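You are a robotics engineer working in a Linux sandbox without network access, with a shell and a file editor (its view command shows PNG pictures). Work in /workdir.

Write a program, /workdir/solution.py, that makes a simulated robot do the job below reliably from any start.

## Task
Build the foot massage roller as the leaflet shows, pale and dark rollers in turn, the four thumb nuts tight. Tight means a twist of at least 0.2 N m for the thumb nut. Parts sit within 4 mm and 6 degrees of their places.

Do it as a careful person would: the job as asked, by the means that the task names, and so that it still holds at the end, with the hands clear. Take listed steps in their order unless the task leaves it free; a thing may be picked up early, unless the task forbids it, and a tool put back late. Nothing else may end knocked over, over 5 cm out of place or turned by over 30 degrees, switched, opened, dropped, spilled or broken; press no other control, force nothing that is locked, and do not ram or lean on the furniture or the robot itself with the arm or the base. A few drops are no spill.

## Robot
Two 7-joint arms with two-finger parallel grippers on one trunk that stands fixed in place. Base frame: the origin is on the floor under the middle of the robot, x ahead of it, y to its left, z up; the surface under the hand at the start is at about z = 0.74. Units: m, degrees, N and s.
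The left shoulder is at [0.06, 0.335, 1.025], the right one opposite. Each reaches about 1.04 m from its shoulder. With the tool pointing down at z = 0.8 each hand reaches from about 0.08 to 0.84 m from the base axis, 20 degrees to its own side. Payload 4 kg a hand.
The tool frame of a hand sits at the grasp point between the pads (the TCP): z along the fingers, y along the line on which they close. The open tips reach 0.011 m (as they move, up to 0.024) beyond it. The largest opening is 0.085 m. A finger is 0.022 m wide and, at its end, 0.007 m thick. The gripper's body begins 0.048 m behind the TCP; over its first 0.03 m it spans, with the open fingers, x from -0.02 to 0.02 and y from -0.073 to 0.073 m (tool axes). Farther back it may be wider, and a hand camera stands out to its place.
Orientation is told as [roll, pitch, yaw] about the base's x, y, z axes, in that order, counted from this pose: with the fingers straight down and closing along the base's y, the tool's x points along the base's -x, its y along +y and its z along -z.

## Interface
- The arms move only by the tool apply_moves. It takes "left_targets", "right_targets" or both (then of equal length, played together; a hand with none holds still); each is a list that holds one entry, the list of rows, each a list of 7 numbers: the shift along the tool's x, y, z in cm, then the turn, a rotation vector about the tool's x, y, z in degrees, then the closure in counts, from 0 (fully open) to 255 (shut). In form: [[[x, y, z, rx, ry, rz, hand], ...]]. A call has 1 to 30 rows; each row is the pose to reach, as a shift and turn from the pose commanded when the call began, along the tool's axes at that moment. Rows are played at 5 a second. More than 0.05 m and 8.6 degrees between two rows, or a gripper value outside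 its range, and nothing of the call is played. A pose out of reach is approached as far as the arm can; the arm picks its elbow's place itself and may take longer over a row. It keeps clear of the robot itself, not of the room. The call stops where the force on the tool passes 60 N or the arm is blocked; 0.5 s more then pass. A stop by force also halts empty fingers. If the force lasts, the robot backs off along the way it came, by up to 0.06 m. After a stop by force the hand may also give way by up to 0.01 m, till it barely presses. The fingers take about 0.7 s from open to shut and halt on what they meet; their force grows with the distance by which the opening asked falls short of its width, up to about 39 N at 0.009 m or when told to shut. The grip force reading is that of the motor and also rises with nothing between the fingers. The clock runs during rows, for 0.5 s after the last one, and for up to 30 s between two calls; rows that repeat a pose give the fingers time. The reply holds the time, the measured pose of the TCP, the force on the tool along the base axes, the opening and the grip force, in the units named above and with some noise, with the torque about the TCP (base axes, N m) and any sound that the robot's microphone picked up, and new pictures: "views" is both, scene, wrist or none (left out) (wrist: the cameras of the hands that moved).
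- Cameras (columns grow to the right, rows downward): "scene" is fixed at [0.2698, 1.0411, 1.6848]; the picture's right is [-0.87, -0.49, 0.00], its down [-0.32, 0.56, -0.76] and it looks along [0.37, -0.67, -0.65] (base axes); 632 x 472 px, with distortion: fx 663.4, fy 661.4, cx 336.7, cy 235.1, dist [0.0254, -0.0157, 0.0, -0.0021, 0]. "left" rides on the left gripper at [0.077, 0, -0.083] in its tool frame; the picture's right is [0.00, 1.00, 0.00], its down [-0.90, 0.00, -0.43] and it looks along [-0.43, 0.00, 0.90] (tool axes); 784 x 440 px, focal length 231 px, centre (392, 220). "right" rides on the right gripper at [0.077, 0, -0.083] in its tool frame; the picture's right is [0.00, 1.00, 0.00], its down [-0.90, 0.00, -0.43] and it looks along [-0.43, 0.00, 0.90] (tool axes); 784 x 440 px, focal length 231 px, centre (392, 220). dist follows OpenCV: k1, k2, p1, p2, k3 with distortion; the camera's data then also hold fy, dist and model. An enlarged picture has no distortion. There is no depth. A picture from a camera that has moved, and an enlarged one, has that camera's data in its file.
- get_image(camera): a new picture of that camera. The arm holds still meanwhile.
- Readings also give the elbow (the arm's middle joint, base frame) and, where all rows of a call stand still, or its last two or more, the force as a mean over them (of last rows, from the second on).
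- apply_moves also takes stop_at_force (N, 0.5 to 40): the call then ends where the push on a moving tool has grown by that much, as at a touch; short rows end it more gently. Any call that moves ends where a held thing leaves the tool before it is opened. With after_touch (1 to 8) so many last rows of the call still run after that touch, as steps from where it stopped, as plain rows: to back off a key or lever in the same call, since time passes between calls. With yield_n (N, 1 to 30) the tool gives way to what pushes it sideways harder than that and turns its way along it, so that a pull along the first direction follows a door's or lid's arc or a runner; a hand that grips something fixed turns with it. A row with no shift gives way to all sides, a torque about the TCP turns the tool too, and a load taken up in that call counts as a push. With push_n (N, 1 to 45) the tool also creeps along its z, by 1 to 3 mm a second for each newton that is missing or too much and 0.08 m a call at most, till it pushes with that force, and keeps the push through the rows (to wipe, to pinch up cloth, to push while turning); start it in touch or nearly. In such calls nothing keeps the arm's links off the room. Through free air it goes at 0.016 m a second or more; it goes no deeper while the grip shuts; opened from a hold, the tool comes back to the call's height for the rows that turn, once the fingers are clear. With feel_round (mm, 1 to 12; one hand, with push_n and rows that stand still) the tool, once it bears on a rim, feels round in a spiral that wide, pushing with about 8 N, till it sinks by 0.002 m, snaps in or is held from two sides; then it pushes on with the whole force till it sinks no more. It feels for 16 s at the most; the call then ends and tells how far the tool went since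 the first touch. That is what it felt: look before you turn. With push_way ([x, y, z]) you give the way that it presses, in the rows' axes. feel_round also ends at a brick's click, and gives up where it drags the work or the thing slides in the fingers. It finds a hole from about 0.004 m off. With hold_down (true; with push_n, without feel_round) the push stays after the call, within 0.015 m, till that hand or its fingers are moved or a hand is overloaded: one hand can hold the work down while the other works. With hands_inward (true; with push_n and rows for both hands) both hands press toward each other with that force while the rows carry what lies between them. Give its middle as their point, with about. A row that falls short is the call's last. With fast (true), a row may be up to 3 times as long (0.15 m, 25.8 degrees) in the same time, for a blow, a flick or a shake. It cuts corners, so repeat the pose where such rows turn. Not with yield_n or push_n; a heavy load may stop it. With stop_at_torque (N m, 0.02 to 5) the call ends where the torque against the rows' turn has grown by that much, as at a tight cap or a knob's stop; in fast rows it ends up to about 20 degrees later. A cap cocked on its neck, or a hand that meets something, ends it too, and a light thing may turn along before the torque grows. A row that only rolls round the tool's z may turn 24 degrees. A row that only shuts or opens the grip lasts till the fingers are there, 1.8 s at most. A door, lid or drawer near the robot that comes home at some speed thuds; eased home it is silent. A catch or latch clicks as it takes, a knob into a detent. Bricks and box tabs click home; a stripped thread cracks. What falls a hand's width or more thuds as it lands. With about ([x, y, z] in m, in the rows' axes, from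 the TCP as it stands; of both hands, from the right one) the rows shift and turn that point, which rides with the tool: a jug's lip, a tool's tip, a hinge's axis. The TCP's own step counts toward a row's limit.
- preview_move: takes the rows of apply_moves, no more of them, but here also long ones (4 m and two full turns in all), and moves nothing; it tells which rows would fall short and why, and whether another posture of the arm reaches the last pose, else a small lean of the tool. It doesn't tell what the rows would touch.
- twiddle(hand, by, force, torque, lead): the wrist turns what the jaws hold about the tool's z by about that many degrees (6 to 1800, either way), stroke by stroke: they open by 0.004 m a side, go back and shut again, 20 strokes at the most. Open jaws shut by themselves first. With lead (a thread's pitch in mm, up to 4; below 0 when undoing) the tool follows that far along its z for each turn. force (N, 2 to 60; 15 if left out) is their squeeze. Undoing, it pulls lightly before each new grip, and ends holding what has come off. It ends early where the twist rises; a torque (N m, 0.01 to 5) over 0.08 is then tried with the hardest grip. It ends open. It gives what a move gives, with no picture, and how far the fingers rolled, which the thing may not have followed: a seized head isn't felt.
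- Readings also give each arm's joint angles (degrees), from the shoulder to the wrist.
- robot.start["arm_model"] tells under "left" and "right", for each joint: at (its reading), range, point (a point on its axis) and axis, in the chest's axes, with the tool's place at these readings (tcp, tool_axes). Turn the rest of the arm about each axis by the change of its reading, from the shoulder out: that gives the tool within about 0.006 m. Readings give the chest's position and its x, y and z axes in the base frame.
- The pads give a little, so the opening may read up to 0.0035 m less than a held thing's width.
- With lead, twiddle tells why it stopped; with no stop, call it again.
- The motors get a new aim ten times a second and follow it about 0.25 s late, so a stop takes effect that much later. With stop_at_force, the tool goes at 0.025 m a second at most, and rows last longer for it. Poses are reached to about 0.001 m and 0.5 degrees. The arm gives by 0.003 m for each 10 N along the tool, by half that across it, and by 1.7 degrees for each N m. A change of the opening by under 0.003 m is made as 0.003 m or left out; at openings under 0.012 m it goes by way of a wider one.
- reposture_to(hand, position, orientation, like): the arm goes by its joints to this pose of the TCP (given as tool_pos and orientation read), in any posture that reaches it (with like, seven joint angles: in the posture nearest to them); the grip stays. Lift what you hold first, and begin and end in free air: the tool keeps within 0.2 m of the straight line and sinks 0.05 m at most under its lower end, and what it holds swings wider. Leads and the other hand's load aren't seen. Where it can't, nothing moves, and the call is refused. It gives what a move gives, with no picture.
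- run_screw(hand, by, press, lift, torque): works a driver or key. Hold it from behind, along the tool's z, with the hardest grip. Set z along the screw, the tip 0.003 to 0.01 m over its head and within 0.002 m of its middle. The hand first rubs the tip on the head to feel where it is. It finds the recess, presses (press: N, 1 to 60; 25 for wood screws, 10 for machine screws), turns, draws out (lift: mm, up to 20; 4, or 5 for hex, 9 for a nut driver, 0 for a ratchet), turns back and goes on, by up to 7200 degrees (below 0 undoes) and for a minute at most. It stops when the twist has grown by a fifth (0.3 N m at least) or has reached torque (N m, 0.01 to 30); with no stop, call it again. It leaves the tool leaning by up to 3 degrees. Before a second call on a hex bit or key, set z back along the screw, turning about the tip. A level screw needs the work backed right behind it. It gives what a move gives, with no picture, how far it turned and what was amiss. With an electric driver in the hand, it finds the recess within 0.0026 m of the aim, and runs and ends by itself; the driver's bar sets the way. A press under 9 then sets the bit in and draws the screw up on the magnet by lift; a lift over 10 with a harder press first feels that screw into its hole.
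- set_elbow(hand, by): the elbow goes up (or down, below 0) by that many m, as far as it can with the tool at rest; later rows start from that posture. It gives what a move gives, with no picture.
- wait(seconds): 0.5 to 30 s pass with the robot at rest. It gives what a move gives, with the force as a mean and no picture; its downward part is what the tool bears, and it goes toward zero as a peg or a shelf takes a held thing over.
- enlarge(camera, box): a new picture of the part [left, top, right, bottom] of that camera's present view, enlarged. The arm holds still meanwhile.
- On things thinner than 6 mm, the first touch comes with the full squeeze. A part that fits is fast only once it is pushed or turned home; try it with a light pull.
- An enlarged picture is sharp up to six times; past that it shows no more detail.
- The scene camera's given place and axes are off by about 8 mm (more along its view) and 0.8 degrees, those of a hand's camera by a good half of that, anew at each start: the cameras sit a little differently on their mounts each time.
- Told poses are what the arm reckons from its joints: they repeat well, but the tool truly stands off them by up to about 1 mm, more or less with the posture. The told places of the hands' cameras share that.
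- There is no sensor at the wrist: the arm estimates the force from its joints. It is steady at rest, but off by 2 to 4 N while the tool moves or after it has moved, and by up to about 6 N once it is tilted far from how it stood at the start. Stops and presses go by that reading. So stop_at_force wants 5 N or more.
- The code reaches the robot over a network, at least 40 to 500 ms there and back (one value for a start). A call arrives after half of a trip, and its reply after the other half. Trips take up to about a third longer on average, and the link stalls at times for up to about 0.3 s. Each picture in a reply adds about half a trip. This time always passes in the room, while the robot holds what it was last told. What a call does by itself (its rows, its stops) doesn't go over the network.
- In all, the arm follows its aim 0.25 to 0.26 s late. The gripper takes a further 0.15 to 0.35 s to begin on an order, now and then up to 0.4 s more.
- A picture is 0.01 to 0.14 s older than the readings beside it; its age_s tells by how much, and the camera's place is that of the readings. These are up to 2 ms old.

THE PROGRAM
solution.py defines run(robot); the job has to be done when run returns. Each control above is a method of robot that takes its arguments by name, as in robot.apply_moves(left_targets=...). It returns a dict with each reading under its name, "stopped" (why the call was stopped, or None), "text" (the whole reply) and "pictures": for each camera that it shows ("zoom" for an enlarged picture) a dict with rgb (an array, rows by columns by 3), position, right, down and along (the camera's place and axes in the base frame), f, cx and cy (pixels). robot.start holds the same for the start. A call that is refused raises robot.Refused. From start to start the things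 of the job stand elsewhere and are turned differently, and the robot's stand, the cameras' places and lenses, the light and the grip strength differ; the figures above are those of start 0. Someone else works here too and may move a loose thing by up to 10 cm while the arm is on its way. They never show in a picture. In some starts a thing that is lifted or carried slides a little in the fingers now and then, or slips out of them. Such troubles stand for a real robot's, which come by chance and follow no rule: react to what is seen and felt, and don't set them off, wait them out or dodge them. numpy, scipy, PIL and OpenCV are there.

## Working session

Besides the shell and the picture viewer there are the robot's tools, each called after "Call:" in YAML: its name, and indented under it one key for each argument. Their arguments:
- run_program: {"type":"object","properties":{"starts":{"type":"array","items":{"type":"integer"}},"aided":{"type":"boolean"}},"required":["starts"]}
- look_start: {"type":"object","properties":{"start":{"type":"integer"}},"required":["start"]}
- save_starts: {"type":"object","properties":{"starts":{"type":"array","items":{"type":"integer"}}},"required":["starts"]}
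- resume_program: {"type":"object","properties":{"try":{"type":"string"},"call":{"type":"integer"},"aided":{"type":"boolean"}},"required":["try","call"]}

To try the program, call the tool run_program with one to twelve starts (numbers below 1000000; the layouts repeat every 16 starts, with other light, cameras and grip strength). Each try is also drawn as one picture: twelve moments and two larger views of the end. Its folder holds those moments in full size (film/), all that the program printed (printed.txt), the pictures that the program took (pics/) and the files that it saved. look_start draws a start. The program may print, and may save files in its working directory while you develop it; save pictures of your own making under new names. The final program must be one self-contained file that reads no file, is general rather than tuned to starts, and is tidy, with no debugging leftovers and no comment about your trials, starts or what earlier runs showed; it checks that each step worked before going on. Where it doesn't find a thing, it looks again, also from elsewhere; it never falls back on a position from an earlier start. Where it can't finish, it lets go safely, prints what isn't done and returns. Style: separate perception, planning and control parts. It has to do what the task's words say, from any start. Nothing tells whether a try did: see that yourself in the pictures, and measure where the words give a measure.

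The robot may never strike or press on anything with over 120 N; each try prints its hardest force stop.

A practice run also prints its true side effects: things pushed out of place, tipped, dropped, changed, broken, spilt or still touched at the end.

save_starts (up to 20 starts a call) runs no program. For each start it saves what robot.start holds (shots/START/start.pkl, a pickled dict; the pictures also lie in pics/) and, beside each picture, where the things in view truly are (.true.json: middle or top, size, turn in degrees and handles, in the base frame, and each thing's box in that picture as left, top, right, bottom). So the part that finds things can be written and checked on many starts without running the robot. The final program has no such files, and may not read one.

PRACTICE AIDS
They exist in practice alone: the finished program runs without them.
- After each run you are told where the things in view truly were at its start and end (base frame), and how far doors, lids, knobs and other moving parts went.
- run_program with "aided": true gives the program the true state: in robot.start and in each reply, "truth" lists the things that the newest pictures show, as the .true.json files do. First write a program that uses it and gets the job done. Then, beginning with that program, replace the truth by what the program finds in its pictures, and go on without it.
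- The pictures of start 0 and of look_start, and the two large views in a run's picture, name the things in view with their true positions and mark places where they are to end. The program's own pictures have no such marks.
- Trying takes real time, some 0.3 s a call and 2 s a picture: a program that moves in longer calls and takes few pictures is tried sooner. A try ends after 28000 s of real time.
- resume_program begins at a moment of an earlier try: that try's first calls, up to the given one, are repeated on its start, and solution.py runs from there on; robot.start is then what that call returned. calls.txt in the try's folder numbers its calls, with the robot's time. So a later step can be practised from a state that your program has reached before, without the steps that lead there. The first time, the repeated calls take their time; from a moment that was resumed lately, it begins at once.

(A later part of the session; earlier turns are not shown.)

Call:
run_program:
  starts: [202,204,207,208,209,211]
  aided: true

```text
start 202: the program ran to its end; ended at 1378 s after 470 calls; force stops 0; side effects: fr roller0 on the floor; picture: runs/044_start202/film.png
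truly, at the start (base frame, m): roller base middle [0.738, 0.033, 0.775], turned -82.0 degrees; notched bar middle [0.74, 0.247, 0.755], turned -11.0 degrees; top rail middle [0.722, 0.389, 0.746], turned 0.0 degrees; notched bar middle [0.719, 0.324, 0.755], turned 4.0 degrees; top rail middle [0.75, 0.459, 0.746], turned -13.0 degrees; ribbed roller middle [0.781, -0.17, 0.762], turned -93.0 degrees; studded roller middle [0.773, -0.32, 0.762], turned -93.0 degrees; ribbed roller middle [0.778, -0.22, 0.762], turned -93.0 degrees; studded roller middle [0.77, -0.37, 0.762], turned -93.0 degrees; ribbed roller middle [0.775, -0.27, 0.762], turned -93.0 degrees; thumb nut middle [0.575, 0.161, 0.747], turned 169.0 degrees; thumb nut middle [0.597, 0.063, 0.747], turned -175.0 degrees; thumb nut middle [0.6, 0.01, 0.747], turned -179.0 degrees; thumb nut middle [0.549, 0.044, 0.747], turned -175.0 degrees; roller rest middle [0.775, -0.27, 0.746], turned -93.0 degrees
truly, at the end (base frame, m): roller base middle [0.66, 0.029, 0.775], turned -90.0 degrees; notched bar middle [0.721, 0.029, 0.773], turned -90.0 degrees; top rail middle [0.722, 0.389, 0.746], turned 0.0 degrees; notched bar middle [0.601, 0.03, 0.773], turned -90.0 degrees; top rail middle [0.75, 0.459, 0.746], turned -13.0 degrees; studded roller middle [0.773, -0.32, 0.762], turned -93.0 degrees; ribbed roller middle [0.661, 0.13, 0.782], turned -90.0 degrees; studded roller middle [0.77, -0.37, 0.762], turned -93.0 degrees; ribbed roller middle [0.66, 0.029, 0.782], turned -90.0 degrees; thumb nut middle [0.549, 0.159, 0.747], turned -161.0 degrees; thumb nut middle [0.55, 0.099, 0.747], turned -144.0 degrees; thumb nut middle [0.551, -0.01, 0.747], turned 153.0 degrees; thumb nut middle [0.548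, 0.044, 0.747], turned -175.0 degrees; roller rest middle [0.775, -0.27, 0.746], turned -93.0 degrees
far bar: the right arm fell short
pale roller in notch 1: the pale part slipped out
pale roller in notch 3: the pale part slipped out
pale roller in notch 5: the pale part slipped out
pale roller in notch 5: no pale part is at hand
pale roller in notch 5: no pale part is at hand
pale roller in notch 5: no pale part is at hand
pale roller in notch 5: no pale part is at hand
pale roller in notch 5: no pale part is at hand
pale roller in notch 5: no pale part is at hand
Not done: pale roller in notch 5, dark roller in notch 2, dark roller in notch 4, far rail, near rail.
clock 1378 calls 470 cpu 393

start 204: the program ran to its end; ended at 1575 s after 636 calls; force stops 0; side effects: none; picture: runs/044_start204/film.png
truly, at the start (base frame, m): roller base middle [0.758, 0.054, 0.775], turned -85.0 degrees; notched bar middle [0.778, 0.274, 0.755], turned -1.0 degrees; top rail middle [0.836, 0.384, 0.746], turned -3.0 degrees; notched bar middle [0.686, 0.324, 0.755], turned -1.0 degrees; top rail middle [0.715, 0.483, 0.746], turned -14.0 degrees; ribbed roller middle [0.717, -0.216, 0.762], turned -115.0 degrees; studded roller middle [0.653, -0.352, 0.762], turned -115.0 degrees; ribbed roller middle [0.696, -0.262, 0.762], turned -115.0 degrees; studded roller middle [0.632, -0.397, 0.762], turned -115.0 degrees; ribbed roller middle [0.674, -0.307, 0.762], turned -115.0 degrees; thumb nut middle [0.592, 0.13, 0.747], turned -162.0 degrees; thumb nut middle [0.569, 0.043, 0.747], turned -175.0 degrees; thumb nut middle [0.632, 0.018, 0.747], turned 174.0 degrees; thumb nut middle [0.572, -0.032, 0.747], turned 155.0 degrees; roller rest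 middle [0.674, -0.307, 0.746], turned -115.0 degrees
truly, at the end (base frame, m): roller base middle [0.652, 0.032, 0.775], turned -90.0 degrees; notched bar middle [0.712, 0.031, 0.773], turned -90.0 degrees; top rail middle [0.761, 0.078, 0.746], turned -89.0 degrees; notched bar middle [0.591, 0.033, 0.773], turned -90.0 degrees; top rail middle [0.712, 0.031, 0.794], turned -90.0 degrees; ribbed roller middle [0.651, 0.032, 0.782], turned -91.0 degrees; studded roller middle [0.651, -0.018, 0.782], turned -91.0 degrees; ribbed roller middle [0.652, 0.132, 0.782], turned -92.0 degrees; studded roller middle [0.652, 0.082, 0.782], turned -91.0 degrees; ribbed roller middle [0.651, -0.067, 0.782], turned 89.0 degrees; thumb nut middle [0.54, 0.129, 0.747], turned -148.0 degrees; thumb nut middle [0.541, 0.04, 0.747], turned -159.0 degrees; thumb nut middle [0.539, -0.079, 0.747], turned 127.0 degrees; thumb nut middle [0.54, -0.03, 0.747], turned 140.0 degrees; roller rest middle [0.674, -0.307, 0.746], turned -115.0 degrees
far bar: the nut part is not where it was
far bar: the nut part is not where it was
pale roller in notch 1: the pale part slipped out
pale roller in notch 3: the pale part slipped out
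pale roller in notch 5: the pale part slipped out
dark roller in notch 2: the dark part slipped out
dark roller in notch 4: the dark part slipped out
far rail: the rail part slipped out
far rail: the base is not where it was
far rail: the base is not where it was
near rail: the rail part cannot be taken where it lies
near rail: the rail part cannot be taken where it lies
near rail: the rail part cannot be taken where it lies
near rail: the rail part cannot be taken where it lies
near rail: the rail part cannot be taken where it lies
near rail: the rail part cannot be taken where it lies
near rail: the rail part cannot be taken where it lies
Not done: near rail.
clock 1575 calls 636 cpu 129

start 207: the program ran to its end; ended at 1101 s after 510 calls; force stops 0; side effects: none; picture: runs/044_start207/film.png
truly, at the start (base frame, m): roller base middle [0.798, 0.05, 0.775], turned -84.0 degrees; notched bar middle [0.753, 0.267, 0.755], turned 4.0 degrees; top rail middle [0.736, 0.384, 0.746], turned -2.0 degrees; notched bar middle [0.73, 0.336, 0.755], turned 0.0 degrees; top rail middle [0.683, 0.456, 0.746], turned -12.0 degrees; ribbed roller middle [0.603, -0.171, 0.762], turned -60.0 degrees; studded roller middle [0.679, -0.3, 0.762], turned -60.0 degrees; ribbed roller middle [0.628, -0.214, 0.762], turned -60.0 degrees; studded roller middle [0.704, -0.343, 0.762], turned -60.0 degrees; ribbed roller middle [0.654, -0.257, 0.762], turned -60.0 degrees; thumb nut middle [0.611, 0.198, 0.747], turned 147.0 degrees; thumb nut middle [0.671, 0.08, 0.747], turned 174.0 degrees; thumb nut middle [0.603, 0.004, 0.747], turned -164.0 degrees; thumb nut middle [0.646, -0.066, 0.747], turned 158.0 degrees; roller rest middle [0.654, -0.257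, 0.746], turned -60.0 degrees
truly, at the end (base frame, m): roller base middle [0.65, 0.05, 0.775], turned -90.0 degrees; notched bar middle [0.711, 0.05, 0.773], turned -90.0 degrees; top rail middle [0.736, 0.384, 0.746], turned -2.0 degrees; notched bar middle [0.59, 0.051, 0.773], turned -90.0 degrees; top rail middle [0.683, 0.456, 0.746], turned -12.0 degrees; ribbed roller middle [0.643, 0.1, 0.794], turned -8.0 degrees; studded roller middle [0.65, 0.151, 0.782], turned 89.0 degrees; ribbed roller middle [0.651, -0.049, 0.782], turned -91.0 degrees; studded roller middle [0.8, 0.031, 0.754], turned -90.0 degrees; ribbed roller middle [0.652, 0.05, 0.782], turned -91.0 degrees; thumb nut middle [0.551, 0.276, 0.747], turned 150.0 degrees; thumb nut middle [0.54, 0.079, 0.747], turned -156.0 degrees; thumb nut middle [0.541, 0.001, 0.747], turned 166.0 degrees; thumb nut middle [0.69, -0.139, 0.747], turned 158.0 degrees; roller rest middle [0.654, -0.257, 0.746], turned -60.0 degrees
far bar: the nut part is not where it was
pale roller in notch 1: the pale part slipped out
pale roller in notch 1: the right arm fell short
pale roller in notch 1: the right arm fell short
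pale roller in notch 3: the pale part slipped out
pale roller in notch 5: the pale part slipped out
pale roller in notch 5: the pale part is not where it was
dark roller in notch 2: the dark part slipped out
dark roller in notch 2: the right arm fell short
dark roller in notch 2: the right arm fell short
dark roller in notch 2: the right arm fell short
dark roller in notch 2: the right arm fell short
dark roller in notch 2: the right arm fell short
dark roller in notch 2: the right arm fell short
Not done: dark roller in notch 2, dark roller in notch 4, far rail, near rail.
clock 1101 calls 510 cpu 148

start 208: the program ran to its end; ended at 2114 s after 812 calls; force stops 0; side effects: none; picture: runs/044_start208/film.png
truly, at the start (base frame, m): roller base middle [0.767, 0.057, 0.775], turned -82.0 degrees; notched bar middle [0.675, 0.272, 0.755], turned -2.0 degrees; top rail middle [0.735, 0.387, 0.746], turned 1.0 degrees; notched bar middle [0.678, 0.333, 0.755], turned -1.0 degrees; top rail middle [0.72, 0.475, 0.746], turned -10.0 degrees; ribbed roller middle [0.714, -0.171, 0.762], turned -68.0 degrees; studded roller middle [0.771, -0.31, 0.762], turned -68.0 degrees; ribbed roller middle [0.733, -0.217, 0.762], turned -68.0 degrees; studded roller middle [0.789, -0.356, 0.762], turned -68.0 degrees; ribbed roller middle [0.752, -0.264, 0.762], turned -68.0 degrees; thumb nut middle [0.594, 0.151, 0.747], turned -168.0 degrees; thumb nut middle [0.632, 0.067, 0.747], turned 177.0 degrees; thumb nut middle [0.604, 0.01, 0.747], turned -162.0 degrees; thumb nut middle [0.545, 0.075, 0.747], turned -159.0 degrees
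truly, at the end (base frame, m): roller base middle [0.649, 0.06, 0.775], turned -90.0 degrees; notched bar middle [0.71, 0.06, 0.773], turned -90.0 degrees; top rail middle [0.75, 0.239, 0.751], turned 0.0 degrees; notched bar middle [0.589, 0.059, 0.773], turned -90.0 degrees; top rail middle [0.709, 0.059, 0.794], turned -90.0 degrees; ribbed roller middle [0.649, 0.059, 0.782], turned 90.0 degrees; studded roller middle [0.65, 0.11, 0.782], turned 90.0 degrees; ribbed roller middle [0.648, 0.16, 0.782], turned -90.0 degrees; studded roller middle [0.649, 0.009, 0.782], turned -90.0 degrees; ribbed roller middle [0.648, -0.04, 0.782], turned -89.0 degrees; thumb nut middle [0.54, 0.149, 0.747], turned -138.0 degrees; thumb nut middle [0.54, -0.05, 0.747], turned -153.0 degrees; thumb nut middle [0.54, 0.011, 0.747], turned 166.0 degrees; thumb nut middle [0.545, 0.075, 0.747], turned -159.0 degrees; roller rest middle [0.752, -0.264, 0.746], turned -68.0 degrees
pale roller in notch 1: the pale part slipped out
pale roller in notch 3: the pale part slipped out
pale roller in notch 5: the pale part slipped out
dark roller in notch 2: the dark part slipped out
dark roller in notch 2: the dark part does not go down into its seat
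dark roller in notch 2: the dark part does not go down into its seat
dark roller in notch 2: the dark part does not go down into its seat
dark roller in notch 2: the dark part does not go down into its seat
dark roller in notch 2: the dark part does not go down into its seat
dark roller in notch 4: the dark part slipped out
far rail: the rail part slipped out
far rail: the rail part does not go down into its seat
far rail: the rail part slipped out
near rail: no rail part is at hand
near rail: no rail part is at hand
near rail: no rail part is at hand
near rail: no rail part is at hand
near rail: no rail part is at hand
near rail: no rail part is at hand
near rail: no rail part is at hand
Not done: near rail.
clock 2114 calls 812 cpu 388

start 209: the program ran to its end; ended at 917 s after 402 calls; force stops 0; side effects: none; picture: runs/044_start209/film.png
truly, at the start (base frame, m): roller base middle [0.77, 0.065, 0.775], turned -100.0 degrees; notched bar middle [0.73, 0.262, 0.755], turned 1.0 degrees; top rail middle [0.767, 0.387, 0.746], turned 0.0 degrees; notched bar middle [0.773, 0.32, 0.755], turned 3.0 degrees; top rail middle [0.693, 0.471, 0.746], turned 2.0 degrees; ribbed roller middle [0.633, -0.151, 0.762], turned -65.0 degrees; studded roller middle [0.695, -0.287, 0.762], turned -65.0 degrees; ribbed roller middle [0.653, -0.196, 0.762], turned -65.0 degrees; studded roller middle [0.716, -0.332, 0.762], turned -65.0 degrees; ribbed roller middle [0.674, -0.242, 0.762], turned -65.0 degrees; thumb nut middle [0.605, 0.198, 0.747], turned 163.0 degrees; thumb nut middle [0.611, 0.126, 0.747], turned -179.0 degrees; thumb nut middle [0.591, 0.064, 0.747], turned 148.0 degrees; thumb nut middle [0.586, -0.04, 0.747], turned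 176.0 degrees; roller rest middle [0.674, -0.242, 0.746], turned -65.0 degrees
truly, at the end (base frame, m): roller base middle [0.65, 0.061, 0.775], turned -90.0 degrees; notched bar middle [0.71, 0.06, 0.773], turned -90.0 degrees; top rail middle [0.767, 0.387, 0.746], turned 0.0 degrees; notched bar middle [0.59, 0.06, 0.773], turned -90.0 degrees; top rail middle [0.693, 0.471, 0.746], turned 2.0 degrees; ribbed roller middle [0.65, -0.04, 0.782], turned -90.0 degrees; studded roller middle [0.65, 0.116, 0.792], turned 103.0 degrees; ribbed roller middle [0.65, 0.16, 0.782], turned -90.0 degrees; studded roller middle [0.59, 0.251, 0.754], turned -91.0 degrees; ribbed roller middle [0.649, 0.06, 0.782], turned 90.0 degrees; thumb nut middle [0.54, 0.199, 0.747], turned 178.0 degrees; thumb nut middle [0.54, 0.129, 0.747], turned -149.0 degrees; thumb nut middle [0.54, 0.06, 0.747], turned 178.0 degrees; thumb nut middle [0.54, -0.04, 0.747], turned 146.0 degrees; roller rest middle [0.674, -0.242, 0.746], turned -65.0 degrees
pale roller in notch 1: the pale part slipped out
pale roller in notch 3: the pale part slipped out
pale roller in notch 3: the pale part cannot be taken where it lies
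pale roller in notch 5: the pale part slipped out
dark roller in notch 2: the dark part slipped out
dark roller in notch 2: the right arm fell short
dark roller in notch 2: the right arm fell short
dark roller in notch 2: the right arm fell short
dark roller in notch 2: the right arm fell short
dark roller in notch 2: the right arm fell short
dark roller in notch 2: the right arm fell short
Not done: dark roller in notch 2, dark roller in notch 4, far rail, near rail.
clock 917 calls 402 cpu 147

start 211: the program ran to its end; ended at 925 s after 325 calls; force stops 0; side effects: none; picture: runs/044_start211/film.png
truly, at the start (base frame, m): roller base middle [0.759, 0.071, 0.775], turned -97.0 degrees; notched bar middle [0.704, 0.268, 0.755], turned 4.0 degrees; top rail middle [0.738, 0.372, 0.746], turned 2.0 degrees; notched bar middle [0.73, 0.315, 0.755], turned 0.0 degrees; top rail middle [0.678, 0.437, 0.746], turned 8.0 degrees; ribbed roller middle [0.694, -0.156, 0.762], turned -88.0 degrees; studded roller middle [0.699, -0.305, 0.762], turned -88.0 degrees; ribbed roller middle [0.696, -0.205, 0.762], turned -88.0 degrees; studded roller middle [0.7, -0.355, 0.762], turned -88.0 degrees; ribbed roller middle [0.697, -0.255, 0.762], turned -88.0 degrees; thumb nut middle [0.565, 0.129, 0.747], turned 149.0 degrees; thumb nut middle [0.617, 0.139, 0.747], turned -159.0 degrees; thumb nut middle [0.604, 0.03, 0.747], turned 157.0 degrees; thumb nut middle [0.61, -0.029, 0.747], turned -168.0 degrees; roller rest middle [0.697, -0.255, 0.746], turned -88.0 degrees
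truly, at the end (base frame, m): roller base middle [0.649, 0.062, 0.775], turned -90.0 degrees; notched bar middle [0.71, 0.062, 0.773], turned -90.0 degrees; top rail middle [0.738, 0.372, 0.746], turned 2.0 degrees; notched bar middle [0.59, 0.061, 0.773], turned -90.0 degrees; top rail middle [0.678, 0.437, 0.746], turned 8.0 degrees; ribbed roller middle [0.651, 0.162, 0.782], turned -89.0 degrees; studded roller middle [0.699, -0.305, 0.762], turned -88.0 degrees; ribbed roller middle [0.637, 0.133, 0.788], turned 100.0 degrees; studded roller middle [0.7, -0.355, 0.762], turned -88.0 degrees; ribbed roller middle [0.65, 0.061, 0.782], turned -89.0 degrees; thumb nut middle [0.541, 0.13, 0.747], turned 179.0 degrees; thumb nut middle [0.541, 0.189, 0.747], turned -130.0 degrees; thumb nut middle [0.541, 0.03, 0.747], turned 127.0 degrees; thumb nut middle [0.54, -0.03, 0.747], turned 162.0 degrees; roller rest middle [0.697, -0.255, 0.746], turned -88.0 degrees
pale roller in notch 1: the pale part slipped out
pale roller in notch 1: the pale part does not go down into its seat
pale roller in notch 3: the pale part slipped out
pale roller in notch 5: the pale part slipped out
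pale roller in notch 5: the pale part cannot be taken where it lies
pale roller in notch 5: the pale part cannot be taken where it lies
pale roller in notch 5: the pale part cannot be taken where it lies
pale roller in notch 5: the pale part cannot be taken where it lies
pale roller in notch 5: the pale part cannot be taken where it lies
pale roller in notch 5: the pale part cannot be taken where it lies
Not done: pale roller in notch 5, dark roller in notch 2, dark roller in notch 4, far rail, near rail.
clock 925 calls 325 cpu 111
```

```bash
cd /workdir/runs; grep -n -B8 -A3 "recover.*fell short" 044_start202/log.txt | cut -c1-200 | head -30; echo ======; grep -n -B9 -A1 "recover.*fell short" 044_start207/log.txt | cut -c1-200 | head -60; echo =====; grep -n -B9 -A1 "recover.*fell short" 044_start209/log.txt | cut -c1-200 | head -30; grep -c "fell short" 0[34]*/printed.txt | grep -v ":0"
```

```text
47-#51 t125 pick nut[599.3  10.3 740.8] 0 Grasp(side=-1, grip=Grip(pitch=0.0, rise=0.003, offset=0.0), yaw=np.float64(-120.0), pitch=0.0, shift=0.0, spare=0.014)
48-#54 t134   pick nut ok [599.4   7.2 740.8] tilt 2.7 sup 1.00 moved [ 0.1 -3.   0. ] px 3.3 err[-0.6 -2.8 -6.2] dyaw 0.0 truetilt 0
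49-#55 t136   pick nut ok [597.6   5.4 740.2] tilt 0.0 sup 0.58 moved [-1.9 -1.6  0. ] px 3.9 err[-2.4 -4.6 -6.8] dyaw 0.0 truetilt 0
50-#56 t138     apply_m {'stop_at_force': 12} z 0.7625 F [-0.2, -2.0, 4.8] gap 0.04 
51-#56 t138   pick nut ok [597.5   3.5 740.2] tilt 0.0 sup 0.46 moved [-0.1 -2.   0. ] px 3.4 err[-2.5 -6.5 -6.8] dyaw 0.0 truetilt 0
52-#59 t141    settle [-0.1  2.3  2.2] 0.20
53-#60 t142   pick nut ok [597.3   3.6 740.2] tilt 0.0 sup 0.50 moved [-0.2  0.4  0. ] px 1.0 err[-2.7 -5.4 -6.8] dyaw 0.0 truetilt 0
54-#60 t142 put_down right   
55:#61 t143 recover the right arm fell short
56-#62 t145 put_down right 
57-#64 t147   check_load nut ok [600.    1.3 759.3] tilt 4.1 sup 0.74 moved [0.8 0.1 1. ] px 2.0 err[-3.  -4.7 -5.7] dyaw 0.0 truetilt 0
58-#65 t149     apply_m {'stop_at_force': 9} z 0.7691 F [0.5, 1.0, 0.5] gap 0.026 
======
134-#157 t351 pick pale[ 628.2 -214.4  762. ] 31 Grasp(side=-1, grip=Grip(pitch=25.0, rise=0.007, offset=-0.005), yaw=np.float64(-149.2398590737584), pitch=25.0, shift=0.0, spare=0.014)
135-#158 t354   pick pale ok [ 628.2 -214.1  762. ] tilt 0.0 sup 0.70 moved [0.1 0.3 0. ] px 0.4 err[ 0.2 -0.1  0. ] dyaw 0.9 truetilt 0
136-#159 t355   pick pale ok [ 629.  -214.4  762. ] tilt 0.0 sup 0.50 moved [ 0.5 -0.7  0. ] px 2.1 err[ 1.  -0.4  0. ] dyaw 0.2 truetilt 0
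137-#160 t358     apply_m {'stop_at_force': 12} z 0.781 F [2.2, -1.1, 0.7] gap 0.0425 
138-#160 t358   pick pale ok [ 629.2 -214.6  762. ] tilt 0.0 sup 0.55 moved [ 0.1 -0.3  0. ] px 1.3 err[ 1.2 -0.6  0. ] dyaw 1.4 truetilt 0
139-#163 t360    settle [-0.1  0.3 -0.8] 0.13
140-#164 t362   pick pale ok [ 629.2 -214.1  762. ] tilt 0.0 sup 0.54 moved [0.3 0.4 0. ] px 1.7 err[ 0.2 -0.1  0. ] dyaw -1.2 truetilt 1
141-#166 t366   base_stays base ok [650.3  49.8 750. ] tilt 0.0 sup 0.97 moved [-0. -0. -0.] px 0.1 err[ 0.3 -0.2  0. ] dyaw -0.2 truetilt 0
142-#166 t366   check_load pale ok [651.2 149.2 852.3] tilt 1.5 sup 0.52 moved [-0.2 -0.6  0.6] px 1.1 err[ 0.2 -0.8  0.3] dyaw -1.2 truetilt 1
143:#167 t368 recover the right arm fell short
144:#168 t369 recover the right arm fell short
145-#169 t370 put_down right 
--
304-#382 t794   seated bar ok [590.3  50.7 772.8] tilt 0.0 sup 0.79 moved [-0.5 -0.1 -0.2] px 0.7 err[ 0.3 -0.3 -0.2] dyaw -0.3 truetilt 0
305-#382 t794 pick dark[ 704.9 -344.6  762. ] 30 Grasp(side=-1, grip=Grip(pitch=25.0, rise=0.007, offset=-0.005), yaw=np.float64(-149.75638403390812), pitch=25.0, shift=0.0, spare=0.014)
306-#383 t798   pick dark ok [ 704.8 -343.9  762. ] tilt 0.0 sup 0.70 moved [0.3 0.7 0. ] px 0.9 err[ 0.8 -0.9  0. ] dyaw 0.2 truetilt 0
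307-#384 t799   pick dark ok [ 704.5 -343.7  762. ] tilt 0.0 sup 0.73 moved [-0.2  0.3  0. ] px 0.8 err[ 0.5 -0.7  0. ] dyaw 0.4 truetilt 0
308-#385 t802     apply_m {'stop_at_force': 12} z 0.7815 F [0.4, 1.3, -0.6] gap 0.0419 
309-#385 t802   pick dark ok [ 704.6 -343.9  762. ] tilt 0.0 sup 0.81 moved [ 0.  -0.2  0. ] px 0.2 err[ 0.6 -0.9  0. ] dyaw 0.6 truetilt 0
310-#388 t804    settle [-0.1  0.3  0.4] 0.24
311-#389 t806   pick dark ok [ 704.9 -344.1  762. ] tilt 0.0 sup 0.70 moved [ 0.1 -0.3  0. ] px 1.0 err[-0.1 -1.1  0. ] dyaw -0.5 truetilt 0
312-#391 t812   check_load dark ok [652.3 100.2 845.9] tilt 0.4 sup 0.71 moved [-0.  -0.1  0.8] px 0.1 err[ 0.3 -0.8  0.9] dyaw -0.2 truetilt 0
313:#392 t813 recover the right arm fell short
314:#393 t815 recover the right arm fell short
315-#394 t815 put_down right 
--
338-#436 t933   seated bar ok [590.7  50.7 773.1] tilt 0.1 sup 0.83 moved [-0.5 -0.5  0.1] px 1.1 err[ 0.7 -0.3  0.1] dyaw -0.2 truetilt 0
339-#436 t933 pick dark[580.2 233.4 754. ] 1 Grasp(side=-1, grip=Grip(pitch=25.0, rise=0.007, offset=-0.005), yaw=np.float64(-178.94146832784904), pitch=25.0, shift=0.0, spare=0.014)
340-#437 t935   pick dark ok [581.  231.4 754. ] tilt 0.0 sup 0.80 moved [ 0.8 -2.   0. ] px 2.8 err[ 0.  -0.6 -1. ] dyaw 0.7 truetilt 0
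341-#438 t936   pick dark ok [580.9 231.2 754. ] tilt 0.0 sup 0.84 moved [-0.1 -0.2  0. ] px 1.4 err[-0.1 -0.8 -1. ] dyaw -0.2 truetilt 0
342-#439 t939     apply_m {'stop_at_force': 12} z 0.7742 F [3.0, -0.6, 0.3] gap 0.0425 
343-#439 t939   pick dark ok [581.  231.3 754. ] tilt 0.0 sup 0.65 moved [0.  0.1 0. ] px 0.8 err[-0.  -0.7 -1. ] dyaw 0.2 truetilt 0
344-#442 t942    settle [-0.5 -0.3  0.1] 0.18
345-#443 t944   pick dark ok [580.6 230.3 754. ] tilt 0.0 sup 0.71 moved [-0.3 -1.1  0. ] px 2.3 err[-0.4 -0.7  0. ] dyaw 0.4 truetilt 1
346-#445 t947   check_load dark ok [650.9  99.5 844.7] tilt 0.7 sup 0.75 moved [0.2 0.  0.8] px 0.7 err[-0.1 -0.5  0.7] dyaw -0.1 truetilt 2
347:#446 t948 recover the right arm fell short
348:#447 t950 recover the right arm fell short
349-#448 t951 put_down right 
--
376-#491 t1067   seated bar ok [590.5  50.3 773.4] tilt 0.0 sup 0.82 moved [-0.  -0.4  0.4] px 0.5 err[ 0.5 -0.7  0.4] dyaw -0.3 truetilt 0
377-#491 t1067 pick dark[800.2  41.1 754. ] 0 Grasp(side=-1, grip=Grip(pitch=25.0, rise=0.007, offset=-0.005), yaw=np.float64(-179.94116726629042), pitch=25.0, shift=0.0, spare=0.014)
378-#492 t1069   pick dark ok [799.4  40.  754. ] tilt 0.0 sup 0.80 moved [-0.8 -1.1  0. ] px 1.3 err[0.4 0.  0. ] dyaw 0.6 truetilt 0
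379-#493 t1070   pick dark ok [799.5  39.9 754. ] tilt 0.0 sup 0.75 moved [ 0.1 -0.1  0. ] px 0.8 err[ 0.5 -0.1  0. ] dyaw 0.1 truetilt 0
380-#494 t1073     apply_m {'stop_at_force': 12} z 0.7738 F [1.0, 0.0, -0.9] gap 0.0419 
381-#494 t1073   pick dark ok [799.1  39.3 754. ] tilt 0.0 sup 0.77 moved [-0.3 -0.6  0. ] px 1.9 err[ 0.1 -0.7  0. ] dyaw -0.2 truetilt 0
382-#497 t1076    settle [-0.3  0.1 -0.2] 0.03
383-#498 t1078   pick dark ok [799.3  38.8 754. ] tilt 0.0 sup 0.52 moved [ 0.2 -0.5  0. ] px 1.7 err[ 0.3 -0.2  0. ] dyaw 0.4 truetilt 0
384-#500 t1081   check_load dark ok [651.4  99.5 834.3] tilt 0.6 sup 0.68 moved [ 0.1 -0.1  0.7] px 0.4 err[ 0.4 -0.5  0.3] dyaw 0.4 truetilt 0
385:#501 t1082 recover the right arm fell short
386-#504 t1087 put_down right 
=====
264-#332 t761   seated bar ok [589.6  60.1 772. ] tilt 0.0 sup 0.81 moved [ 0.3 -0.1 -1. ] px 1.0 err[-0.4  0.1 -1. ] dyaw -0.1 truetilt 0
265-#332 t761 pick dark[ 716.6 -332.3  762. ] 25 Grasp(side=-1, grip=Grip(pitch=25.0, rise=0.007, offset=-0.005), yaw=np.float64(-155.17017623823918), pitch=25.0, shift=0.0, spare=0.014)
266-#333 t765   pick dark ok [ 716.2 -332.3  762. ] tilt 0.0 sup 0.78 moved [-0.4  0.2 -0. ] px 0.5 err[ 0.2 -0.3  0. ] dyaw -0.5 truetilt 0
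267-#334 t766   pick dark ok [ 716.2 -332.1  762. ] tilt 0.0 sup 0.69 moved [ 0.1  0.2 -0. ] px 0.5 err[ 0.2 -0.1  0. ] dyaw -0.3 truetilt 0
268-#335 t769     apply_m {'stop_at_force': 12} z 0.7815 F [0.0, 2.1, -0.6] gap 0.0424 
269-#335 t769   pick dark ok [ 716.2 -332.2  762. ] tilt 0.0 sup 0.76 moved [ 0.  -0.1 -0. ] px 0.1 err[ 0.2 -0.2  0. ] dyaw -0.2 truetilt 0
270-#338 t772    settle [ 0.3 -0.  -0.2] 0.31
271-#339 t774   pick dark ok [ 716.3 -332.7  762. ] tilt 0.0 sup 0.79 moved [-0.2 -0.4 -0. ] px 0.3 err[0.3 0.3 0. ] dyaw 0.5 truetilt 0
272-#341 t779   check_load dark ok [648.8 108.7 843.2] tilt 0.8 sup 0.72 moved [ 0.1 -0.2 -0.6] px 0.5 err[ 0.8 -0.3 -0.8] dyaw 0.1 truetilt 0
273:#342 t781 recover the right arm fell short
274:#343 t783 recover the right arm fell short
275-#344 t784 put_down right 
--
285-#358 t824   seated bar ok [589.7  60.4 771.9] tilt 0.0 sup 0.81 moved [ 0.2 -0.1 -1.1] px 1.0 err[-0.3  0.4 -1.1] dyaw -0.1 truetilt 0
286-#358 t824 pick dark[590. 250. 754.] 0 Grasp(side=-1, grip=Grip(pitch=25.0, rise=0.007, offset=-0.005), yaw=np.float64(-179.8677358315855), pitch=25.0, shift=0.0, spare=0.014)
287-#359 t826   pick dark ok [590.7 250.1 754. ] tilt 0.0 sup 0.81 moved [0.7 0.1 0. ] px 1.1 err[0.7 0.1 0. ] dyaw -1.1 truetilt 0
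288-#360 t827   pick dark ok [591.  250.5 754. ] tilt 0.0 sup 0.85 moved [ 0.2  0.4 -0. ] px 2.1 err[ 1.   0.5 -0. ] dyaw 0.3 truetilt 0
289-#361 t830     apply_m {'stop_at_force': 12} z 0.774 F [-0.8, 2.1, 1.2] gap 0.0424 
290-#361 t830   pick dark ok [590.7 250.4 754. ] tilt 0.0 sup 0.75 moved [-0.2 -0.1 -0. ] px 0.6 err[ 0.7  0.4 -0. ] dyaw 0.7 truetilt 0
291-#363 t832    settle [ 0.1 -0.2 -0.3] -0.08
292-#364 t833   pick dark ok [590.4 250.1 754. ] tilt 0.0 sup 0.79 moved [-0.3 -0.3 -0. ] px 0.9 err[ 0.4  0.1 -0. ] dyaw 0.7 truetilt 2
293-#366 t837   check_load dark ok [649.9 109.7 843.5] tilt 0.5 sup 0.74 moved [-0.  -0.1 -0.4] px 0.2 err[-0.1 -0.3 -0.5] dyaw 0.2 truetilt 2
294:#367 t839 recover the right arm fell short
295:#368 t840 recover the right arm fell short
296-#369 t840 put_down right 
--
306-#383 t880   seated bar ok [589.7  60.  772.2] tilt 0.1 sup 0.84 moved [ 0.3 -0.  -0.8] px 1.0 err[-0.3  0.  -0.8] dyaw -0.2 truetilt 0
307-#383 t880 pick dark[600. 250. 754.] -0 Grasp(side=-1, grip=Grip(pitch=25.0, rise=0.007, offset=-0.005), yaw=np.float64(-180.23920821716834), pitch=25.0, shift=0.0, spare=0.014)
308-#384 t882   pick dark ok [600.1 250.2 754. ] tilt 0.0 sup 0.76 moved [0.1 0.2 0. ] px 0.5 err[0.1 0.2 0. ] dyaw -0.1 truetilt 0
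309-#385 t884   pick dark ok [600.4 250.8 754. ] tilt 0.0 sup 0.83 moved [ 0.2  0.5 -0. ] px 1.6 err[ 0.4  0.8 -0. ] dyaw 0.7 truetilt 0
031_start192/printed.txt:2
040_start217/printed.txt:1
044_start202/printed.txt:1
044_start207/printed.txt:8
044_start209/printed.txt:6
```

```bash
cd /workdir/runs; sed -n 1,47p 044_start202/log.txt | cut -c1-170 | grep -E "nut|recover|survey" | head -32; cat 040_start217/printed.txt; ls 040_start217
```

```text
#6 t14 survey
#28 t71   discover nut ok [547.2  45.3 741.2] tilt 2.1 sup 0.92 moved [-3.1  0.8 -5.8] px 0.6 err[-1.8  1.3 -5.8] dyaw 0.0 truetilt 0
#28 t71   discover nut ok [596.5  63.6 744.3] tilt 1.1 sup 0.94 moved [-0.9  1.5 -2.7] px 1.0 err[-0.5  0.6 -2.7] dyaw 0.0 truetilt 0
#28 t71   discover nut ok [597.5  62.1 747. ] tilt 0.0 sup 0.92 moved [ 0.9 -1.5 -0. ] px 1.3 err[ 0.5 -0.9 -0. ] dyaw 0.0 truetilt 0
#28 t71   discover nut ok [599.3  10.3 740.8] tilt 2.7 sup 0.95 moved [-2.3  0.2 -6.2] px 0.7 err[-0.7  0.3 -6.2] dyaw 0.0 truetilt 0
#28 t71   discover nut ok [575.7 162.4 744.7] tilt 0.5 sup 1.00 moved [-0.9 -0.2 -2.3] px 0.1 err[ 0.7  1.4 -2.3] dyaw 0.0 truetilt 0
#28 t71   discover nut ok [576.6 162.6 747. ] tilt 0.0 sup 1.00 moved [ 0.9  0.2 -0. ] px 0.7 err[ 1.6  1.6 -0. ] dyaw 0.0 truetilt 0
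#28 t71 pick nut[576.6 162.6 747. ] -0 Grasp(side=1, grip=Grip(pitch=0.0, rise=0.003, offset=0.0), yaw=np.float64(120.0), pitch=0.0, shift=0.0, spare=0.014)
#29 t92   pick nut ok [575.7 162.  747. ] tilt 0.0 sup 1.00 moved [-0.9 -0.6 -0. ] px 1.3 err[ 0.7  1.  -0. ] dyaw 0.0 truetilt 0
#30 t94   pick nut ok [575.3 162.5 747. ] tilt 0.0 sup 0.98 moved [-0.4  0.5 -0. ] px 1.0 err[ 0.3  1.5 -0. ] dyaw 0.0 truetilt 0
#31 t96   pick nut ok [575.3 162.2 747. ] tilt 0.0 sup 0.92 moved [ 0.  -0.4 -0. ] px 0.6 err[ 0.3  1.2 -0. ] dyaw 0.0 truetilt 0
#35 t101   pick nut ok [575.3 162.5 747. ] tilt 0.0 sup 0.85 moved [-0.3  0.1 -0. ] px 0.5 err[ 0.3  1.5 -0. ] dyaw 0.0 truetilt 0
#37 t104   check_load nut ok [550.8 160.5 759. ] tilt 1.4 sup 0.73 moved [-0.1 -0.  -0.2] px 0.4 err[-0.2  1.5 -0. ] dyaw 0.0 truetilt 0
#39 t107 pick nut[597.5  62.1 747. ] -0 Grasp(side=1, grip=Grip(pitch=0.0, rise=0.003, offset=0.0), yaw=np.float64(120.0), pitch=0.0, shift=0.0, spare=0.014)
#41 t111   pick nut ok [597.6  63.7 747. ] tilt 0.0 sup 1.00 moved [0.1 1.5 0. ] px 1.7 err[ 0.6  0.7 -0. ] dyaw 0.0 truetilt 0
#42 t113   pick nut ok [597.6  63.6 747. ] tilt 0.0 sup 1.00 moved [ 0. -0. -0.] px 0.0 err[ 0.6  0.6 -0. ] dyaw 0.0 truetilt 0
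#43 t115   pick nut ok [597.1  63.7 747. ] tilt 0.0 sup 0.88 moved [-0.5  0.  -0. ] px 0.9 err[ 0.1  0.7 -0. ] dyaw 0.0 truetilt 0
#47 t119   pick nut ok [596.7  64.  747. ] tilt 0.0 sup 0.74 moved [-0.5 -0.3 -0. ] px 0.9 err[ 0.7  1.  -0. ] dyaw 0.0 truetilt 1
#49 t122   check_load nut ok [549.6 100.1 758.8] tilt 1.9 sup 0.76 moved [-0.1 -0.1 -0. ] px 0.9 err[ 0.6  1.1 -0.2] dyaw 0.0 truetilt 1
#51 t125 pick nut[599.3  10.3 740.8] 0 Grasp(side=-1, grip=Grip(pitch=0.0, rise=0.003, offset=0.0), yaw=np.float64(-120.0), pitch=0.0, shift=0.0, spare=0.014)
far bar: the bar part is not where it was
near left nut: the left arm stopped: stopped in row 3 (left hand): the held thing left the tool; the commanded pose is now the measured one
near left nut: the left arm fell short
The foot massage roller is built.
calls.txt
film
film.png
pics
printed.txt
solution.py
```

```bash
cd /workdir/runs; for s in 202 204 208 211; do echo "== $s"; grep -E "DROPPED|recover|discover|review| fill |put_down|draw_base| pick [a-z]+\[" 044_start$s/log.txt | sed 's/Grasp.*grip=Grip([^)]*),//; s/np.float64//; s/moved.*px [0-9.]*//' | cut -c1-130 | awk '/DROPPED/{f=1} f' | grep -vE "(discover|review) (nut|bar)" | tail -n 42 | head -n 26; done
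```

```text
== 202
#270 t581   discover pale ok [637.8 130.5 776.1] tilt 12.6 sup 1.00  err[-23.2   0.5  -5.9] dyaw -2.4 truetilt 0
#270 t581   discover pale ok [660.2  27.7 777.7] tilt 8.5 sup 0.88  err[ 0.2 -1.3 -4.3] dyaw 1.7 truetilt 0
#280 t619   review rail ok [750.9 459.7 746. ] tilt 0.0 sup 0.98  err[ 0.9  0.7 -0. ] dyaw -0.1 truetilt 0
#280 t619   review rail ok [723.  389.4 746. ] tilt 0.0 sup 0.87  err[ 1.   0.4 -0. ] dyaw 0.2 truetilt 0
#280 t619   review dark ok [ 773.7 -320.7  762. ] tilt 0.0 sup 0.79  err[ 0.7 -0.7  0. ] dyaw 0.1 truetilt 0
#280 t619   review dark ok [ 771.1 -371.   762. ] tilt 0.0 sup 0.87  err[ 1.1 -1.  -0. ] dyaw 0.3 truetilt 0
#280 t619   discover pale ok [664.2  27.7 781.1] tilt 0.7 sup 0.61  err[ 4.2 -1.3 -0.9] dyaw -4.3 truetilt 0
#300 t703 fill pale roller in notch 5
#303 t723 recover no pale part is at hand
#313 t748   review rail ok [750.6 460.2 746. ] tilt 0.0 sup 0.99  err[ 0.6  1.2 -0. ] dyaw -0.1 truetilt 0
#313 t748   review rail ok [722.7 389.9 746. ] tilt 0.0 sup 0.89  err[ 0.7  0.9 -0. ] dyaw 0.2 truetilt 0
#313 t748   review dark ok [ 773.5 -320.3  762. ] tilt 0.0 sup 0.79  err[ 0.5 -0.3  0. ] dyaw 0.1 truetilt 0
#313 t748   review dark ok [ 770.9 -370.9  762. ] tilt 0.0 sup 0.83  err[ 0.9 -0.9  0. ] dyaw 0.4 truetilt 0
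#313 t748   discover pale ok [659.7  28.2 780.3] tilt 8.6 sup 0.88  err[-0.3 -0.8 -1.7] dyaw 0.1 truetilt 0
#333 t833 fill pale roller in notch 5
#336 t853 recover no pale part is at hand
#346 t877   review rail ok [750.3 460.  746. ] tilt 0.0 sup 0.98  err[ 0.3  1.  -0. ] dyaw -0.1 truetilt 0
#346 t877   review rail ok [722.3 389.7 746. ] tilt 0.0 sup 0.87  err[ 0.3  0.7 -0. ] dyaw 0.2 truetilt 0
#346 t877   review dark ok [ 773.5 -320.4  762. ] tilt 0.0 sup 0.79  err[ 0.5 -0.4  0. ] dyaw 0.3 truetilt 0
#346 t877   review dark ok [ 770.9 -370.8  762. ] tilt 0.0 sup 0.84  err[ 0.9 -0.8  0. ] dyaw 0.7 truetilt 0
#346 t877   discover pale ok [662.   26.6 787.5] tilt 1.0 sup 0.67  err[ 2.  -2.4  5.5] dyaw 0.7 truetilt 0
#366 t962 fill pale roller in notch 5
#369 t982 recover no pale part is at hand
#379 t1006   review rail ok [749.9 460.3 746. ] tilt 0.0 sup 0.98  err[-0.1  1.3 -0. ] dyaw -0.1 truetilt 0
#379 t1006   review rail ok [722. 390. 746.] tilt 0.0 sup 0.90  err[ 0.  1. -0.] dyaw 0.2 truetilt 0
#379 t1006   review dark ok [ 773.5 -320.8  762. ] tilt 0.0 sup 0.80  err[ 0.5 -0.8  0. ] dyaw 0.1 truetilt 0
== 204
#436 t1071 pick rail[835.  384.7 746. ] -3  yaw=(176.65173509235044), pitch=25.0, shift=0.0, spare=0.014)
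#447 t1094 DROPPED far rail 11 13
#448 t1095 recover the rail part slipped out
#454 t1108   discover rail ok [760.7  79.3 745.3] tilt 0.0 sup 0.89  err[-0.3  1.3 -0.7] dyaw 0.1 truetilt 0
#454 t1108   discover rail ok [760.6  79.2 746. ] tilt 0.0 sup 0.88  err[-0.4  1.2 -0. ] dyaw 0.1 truetilt 0
#454 t1108 fill far rail
#457 t1118 recover the base is not where it was
#461 t1128   review rail ok [760.7  79.3 746. ] tilt 0.0 sup 0.73  err[-0.3  1.3 -0. ] dyaw 0.0 truetilt 0
#461 t1128 fill far rail
#464 t1138 pick rail[713.8 484.5 746. ] -14  yaw=(166.19971043312393), pitch=25.0, shift=0.0, spare=0.014)
#484 t1179 recover the base is not where it was
#488 t1189   review rail ok [760.5  79.2 746. ] tilt 0.0 sup 0.87  err[-0.5  1.2 -0. ] dyaw 0.0 truetilt 0
#488 t1189   review rail ok [720.9  30.5 792.8] tilt 0.1 sup 0.84  err[-0.1  0.5 -1.2] dyaw 0.2 truetilt 0
#488 t1189 fill far rail
#488 t1189 fill near rail
#491 t1199 pick nut[549.4 -28.2 747. ] 0  yaw=(-180.0), pitch=0.0, shift=0.0, spare=0.014)
#499 t1217 put_down right   
#503 t1224 pick nut[550.1  39.9 747. ] 0  yaw=(180.0), pitch=0.0, shift=0.0, spare=0.014)
#512 t1243 put_down left   
#516 t1250 pick nut[550.6 -80.1 747. ] 0  yaw=(-165.0), pitch=0.0, shift=0.0, spare=0.014)
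#525 t1268 put_down right   
#529 t1275 pick nut[550.7 130.4 747. ] -0  yaw=(180.0), pitch=0.0, shift=0.0, spare=0.014)
#538 t1294 put_down left   
#544 t1305 draw_base base[650.  30. 750.] -90
#555 t1332 recover the rail part cannot be taken where it lies
#565 t1360   review rail ok [761.4  78.4 746. ] tilt 0.0 sup 0.80  err[ 0.4  0.4 -0. ] dyaw -0.0 truetilt 0
== 208
#421 t997 fill dark roller in notch 2
#425 t1012 pick dark[581.2 241.  754. ] 1  yaw=(-178.83095526138283), pitch=25.0, shift=0.0, spare=0.014)
#442 t1070 recover the dark part does not go down into its seat
#443 t1071 put_down right 
#453 t1095   review dark ok [654.2 110.6 783.6] tilt 1.4 sup 0.78  err[1.2 0.6 1.6] dyaw 0.3 truetilt 135
#453 t1095   review dark ok [581.1 240.6 754. ] tilt 0.0 sup 0.79  err[0.1 0.6 0. ] dyaw 1.0 truetilt 0
#453 t1095 fill dark roller in notch 2
#454 t1103 fill dark roller in notch 4
#457 t1110 pick dark[581.1 240.6 754. ] 2  yaw=(-178.02696364206028), pitch=25.0, shift=0.0, spare=0.008)
#466 t1127 DROPPED dark roller in notch 4 3 7
#467 t1128 recover the dark part slipped out
#473 t1141   discover dark ok [634.5  86.7 804. ] tilt 12.8 sup 0.69  err[0.5 2.7 5. ] dyaw 4.1 truetilt 6
#473 t1141 fill dark roller in notch 4
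#477 t1159 pick dark[634.5  86.7 804. ] 6  yaw=(-173.86291869640058), pitch=25.0, shift=0.0, spare=0.014)
#483 t1168 put_down right   
#488 t1180 pick dark[580. 240. 754.] -0  yaw=(-180.1778898859927), pitch=25.0, shift=0.0, spare=0.014)
#508 t1208 fill far rail
#512 t1218 pick rail[734.6 388.6 746. ] 1  yaw=(180.63318900360045), pitch=25.0, shift=0.0, spare=0.014)
#523 t1236 DROPPED far rail 8 13
#524 t1236 recover the rail part slipped out
#530 t1246   discover rail ok [716.9 155.4 798.5] tilt 1.8 sup 0.76  err[-0.1  1.4 -1.5] dyaw 0.4 truetilt 33
#530 t1246 fill far rail
#533 t1257 pick rail[716.9 155.4 798.5] -54  yaw=(126.35680434040071), pitch=25.0, shift=0.0, spare=0.014)
#547 t1298 recover the rail part does not go down into its seat
#548 t1299 put_down left 
#551 t1310 recover the rail part slipped out
== 211
#230 t634 pick pale[638.8 108.2 795. ] 4  yaw=(-175.84227222887293), pitch=25.0, shift=0.0, spare=0.014)
#235 t645 put_down right   
#239 t656 pick pale[590. 250. 754.] -0  yaw=(-180.07289862491115), pitch=25.0, shift=0.0, spare=0.014)
#249 t675 DROPPED pale roller in notch 5 4 8
#250 t677 recover the pale part slipped out
#255 t688   discover pale ok [637.2 134.6 788.1] tilt 21.5 sup 0.68  err[0.2 1.6 0.1] dyaw -8.8 truetilt 149
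#255 t688 fill pale roller in notch 5
#258 t704 recover the pale part cannot be taken where it lies
#268 t732   review rail ok [737.6 372.5 746. ] tilt 0.0 sup 0.88  err[-0.4  0.5 -0. ] dyaw 0.2 truetilt 0
#268 t732   review rail ok [677.5 436.9 746. ] tilt 0.0 sup 0.89  err[-0.5 -0.1  0. ] dyaw 0.4 truetilt 0
#268 t732   review dark ok [ 699.1 -305.2  762. ] tilt 0.0 sup 0.74  err[ 0.1 -0.2  0. ] dyaw -0.3 truetilt 0
#268 t732   review dark ok [ 700.6 -355.7  762. ] tilt 0.0 sup 0.85  err[ 0.6 -0.7  0. ] dyaw -0.6 truetilt 0
#268 t732   review pale ok [637.2 132.2 788.2] tilt 23.7 sup 0.63  err[ 0.2 -0.8  0.2] dyaw -7.6 truetilt 149
#268 t732 fill pale roller in notch 5
#271 t747 recover the pale part cannot be taken where it lies
#281 t775   review rail ok [737.6 372.9 746. ] tilt 0.0 sup 0.89  err[-0.4  0.9  0. ] dyaw 0.2 truetilt 0
#281 t775   review rail ok [677.5 437.2 746. ] tilt 0.0 sup 0.91  err[-0.5  0.2  0. ] dyaw 0.5 truetilt 0
#281 t775   review dark ok [ 699.  -305.3  762. ] tilt 0.0 sup 0.76  err[ 0.  -0.3  0. ] dyaw -0.5 truetilt 0
#281 t775   review dark ok [ 700.5 -356.   762. ] tilt 0.0 sup 0.81  err[ 0.5 -1.   0. ] dyaw -0.6 truetilt 0
#281 t775   review pale ok [637.5 132.9 789.4] tilt 24.3 sup 0.65  err[ 0.5 -0.1  1.4] dyaw -8.4 truetilt 149
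#281 t775 fill pale roller in notch 5
#284 t791 recover the pale part cannot be taken where it lies
#294 t818   review rail ok [737.7 372.7 746. ] tilt 0.0 sup 0.91  err[-0.3  0.7  0. ] dyaw 0.2 truetilt 0
#294 t818   review rail ok [677.5 437.  746. ] tilt 0.0 sup 0.90  err[-0.5  0.   0. ] dyaw 0.4 truetilt 0
#294 t818   review dark ok [ 699.1 -305.1  762. ] tilt 0.0 sup 0.72  err[ 0.1 -0.1  0. ] dyaw -0.3 truetilt 0
#294 t818   review dark ok [ 700.6 -355.7  762. ] tilt 0.0 sup 0.87  err[ 0.6 -0.7  0. ] dyaw -0.4 truetilt 0
```

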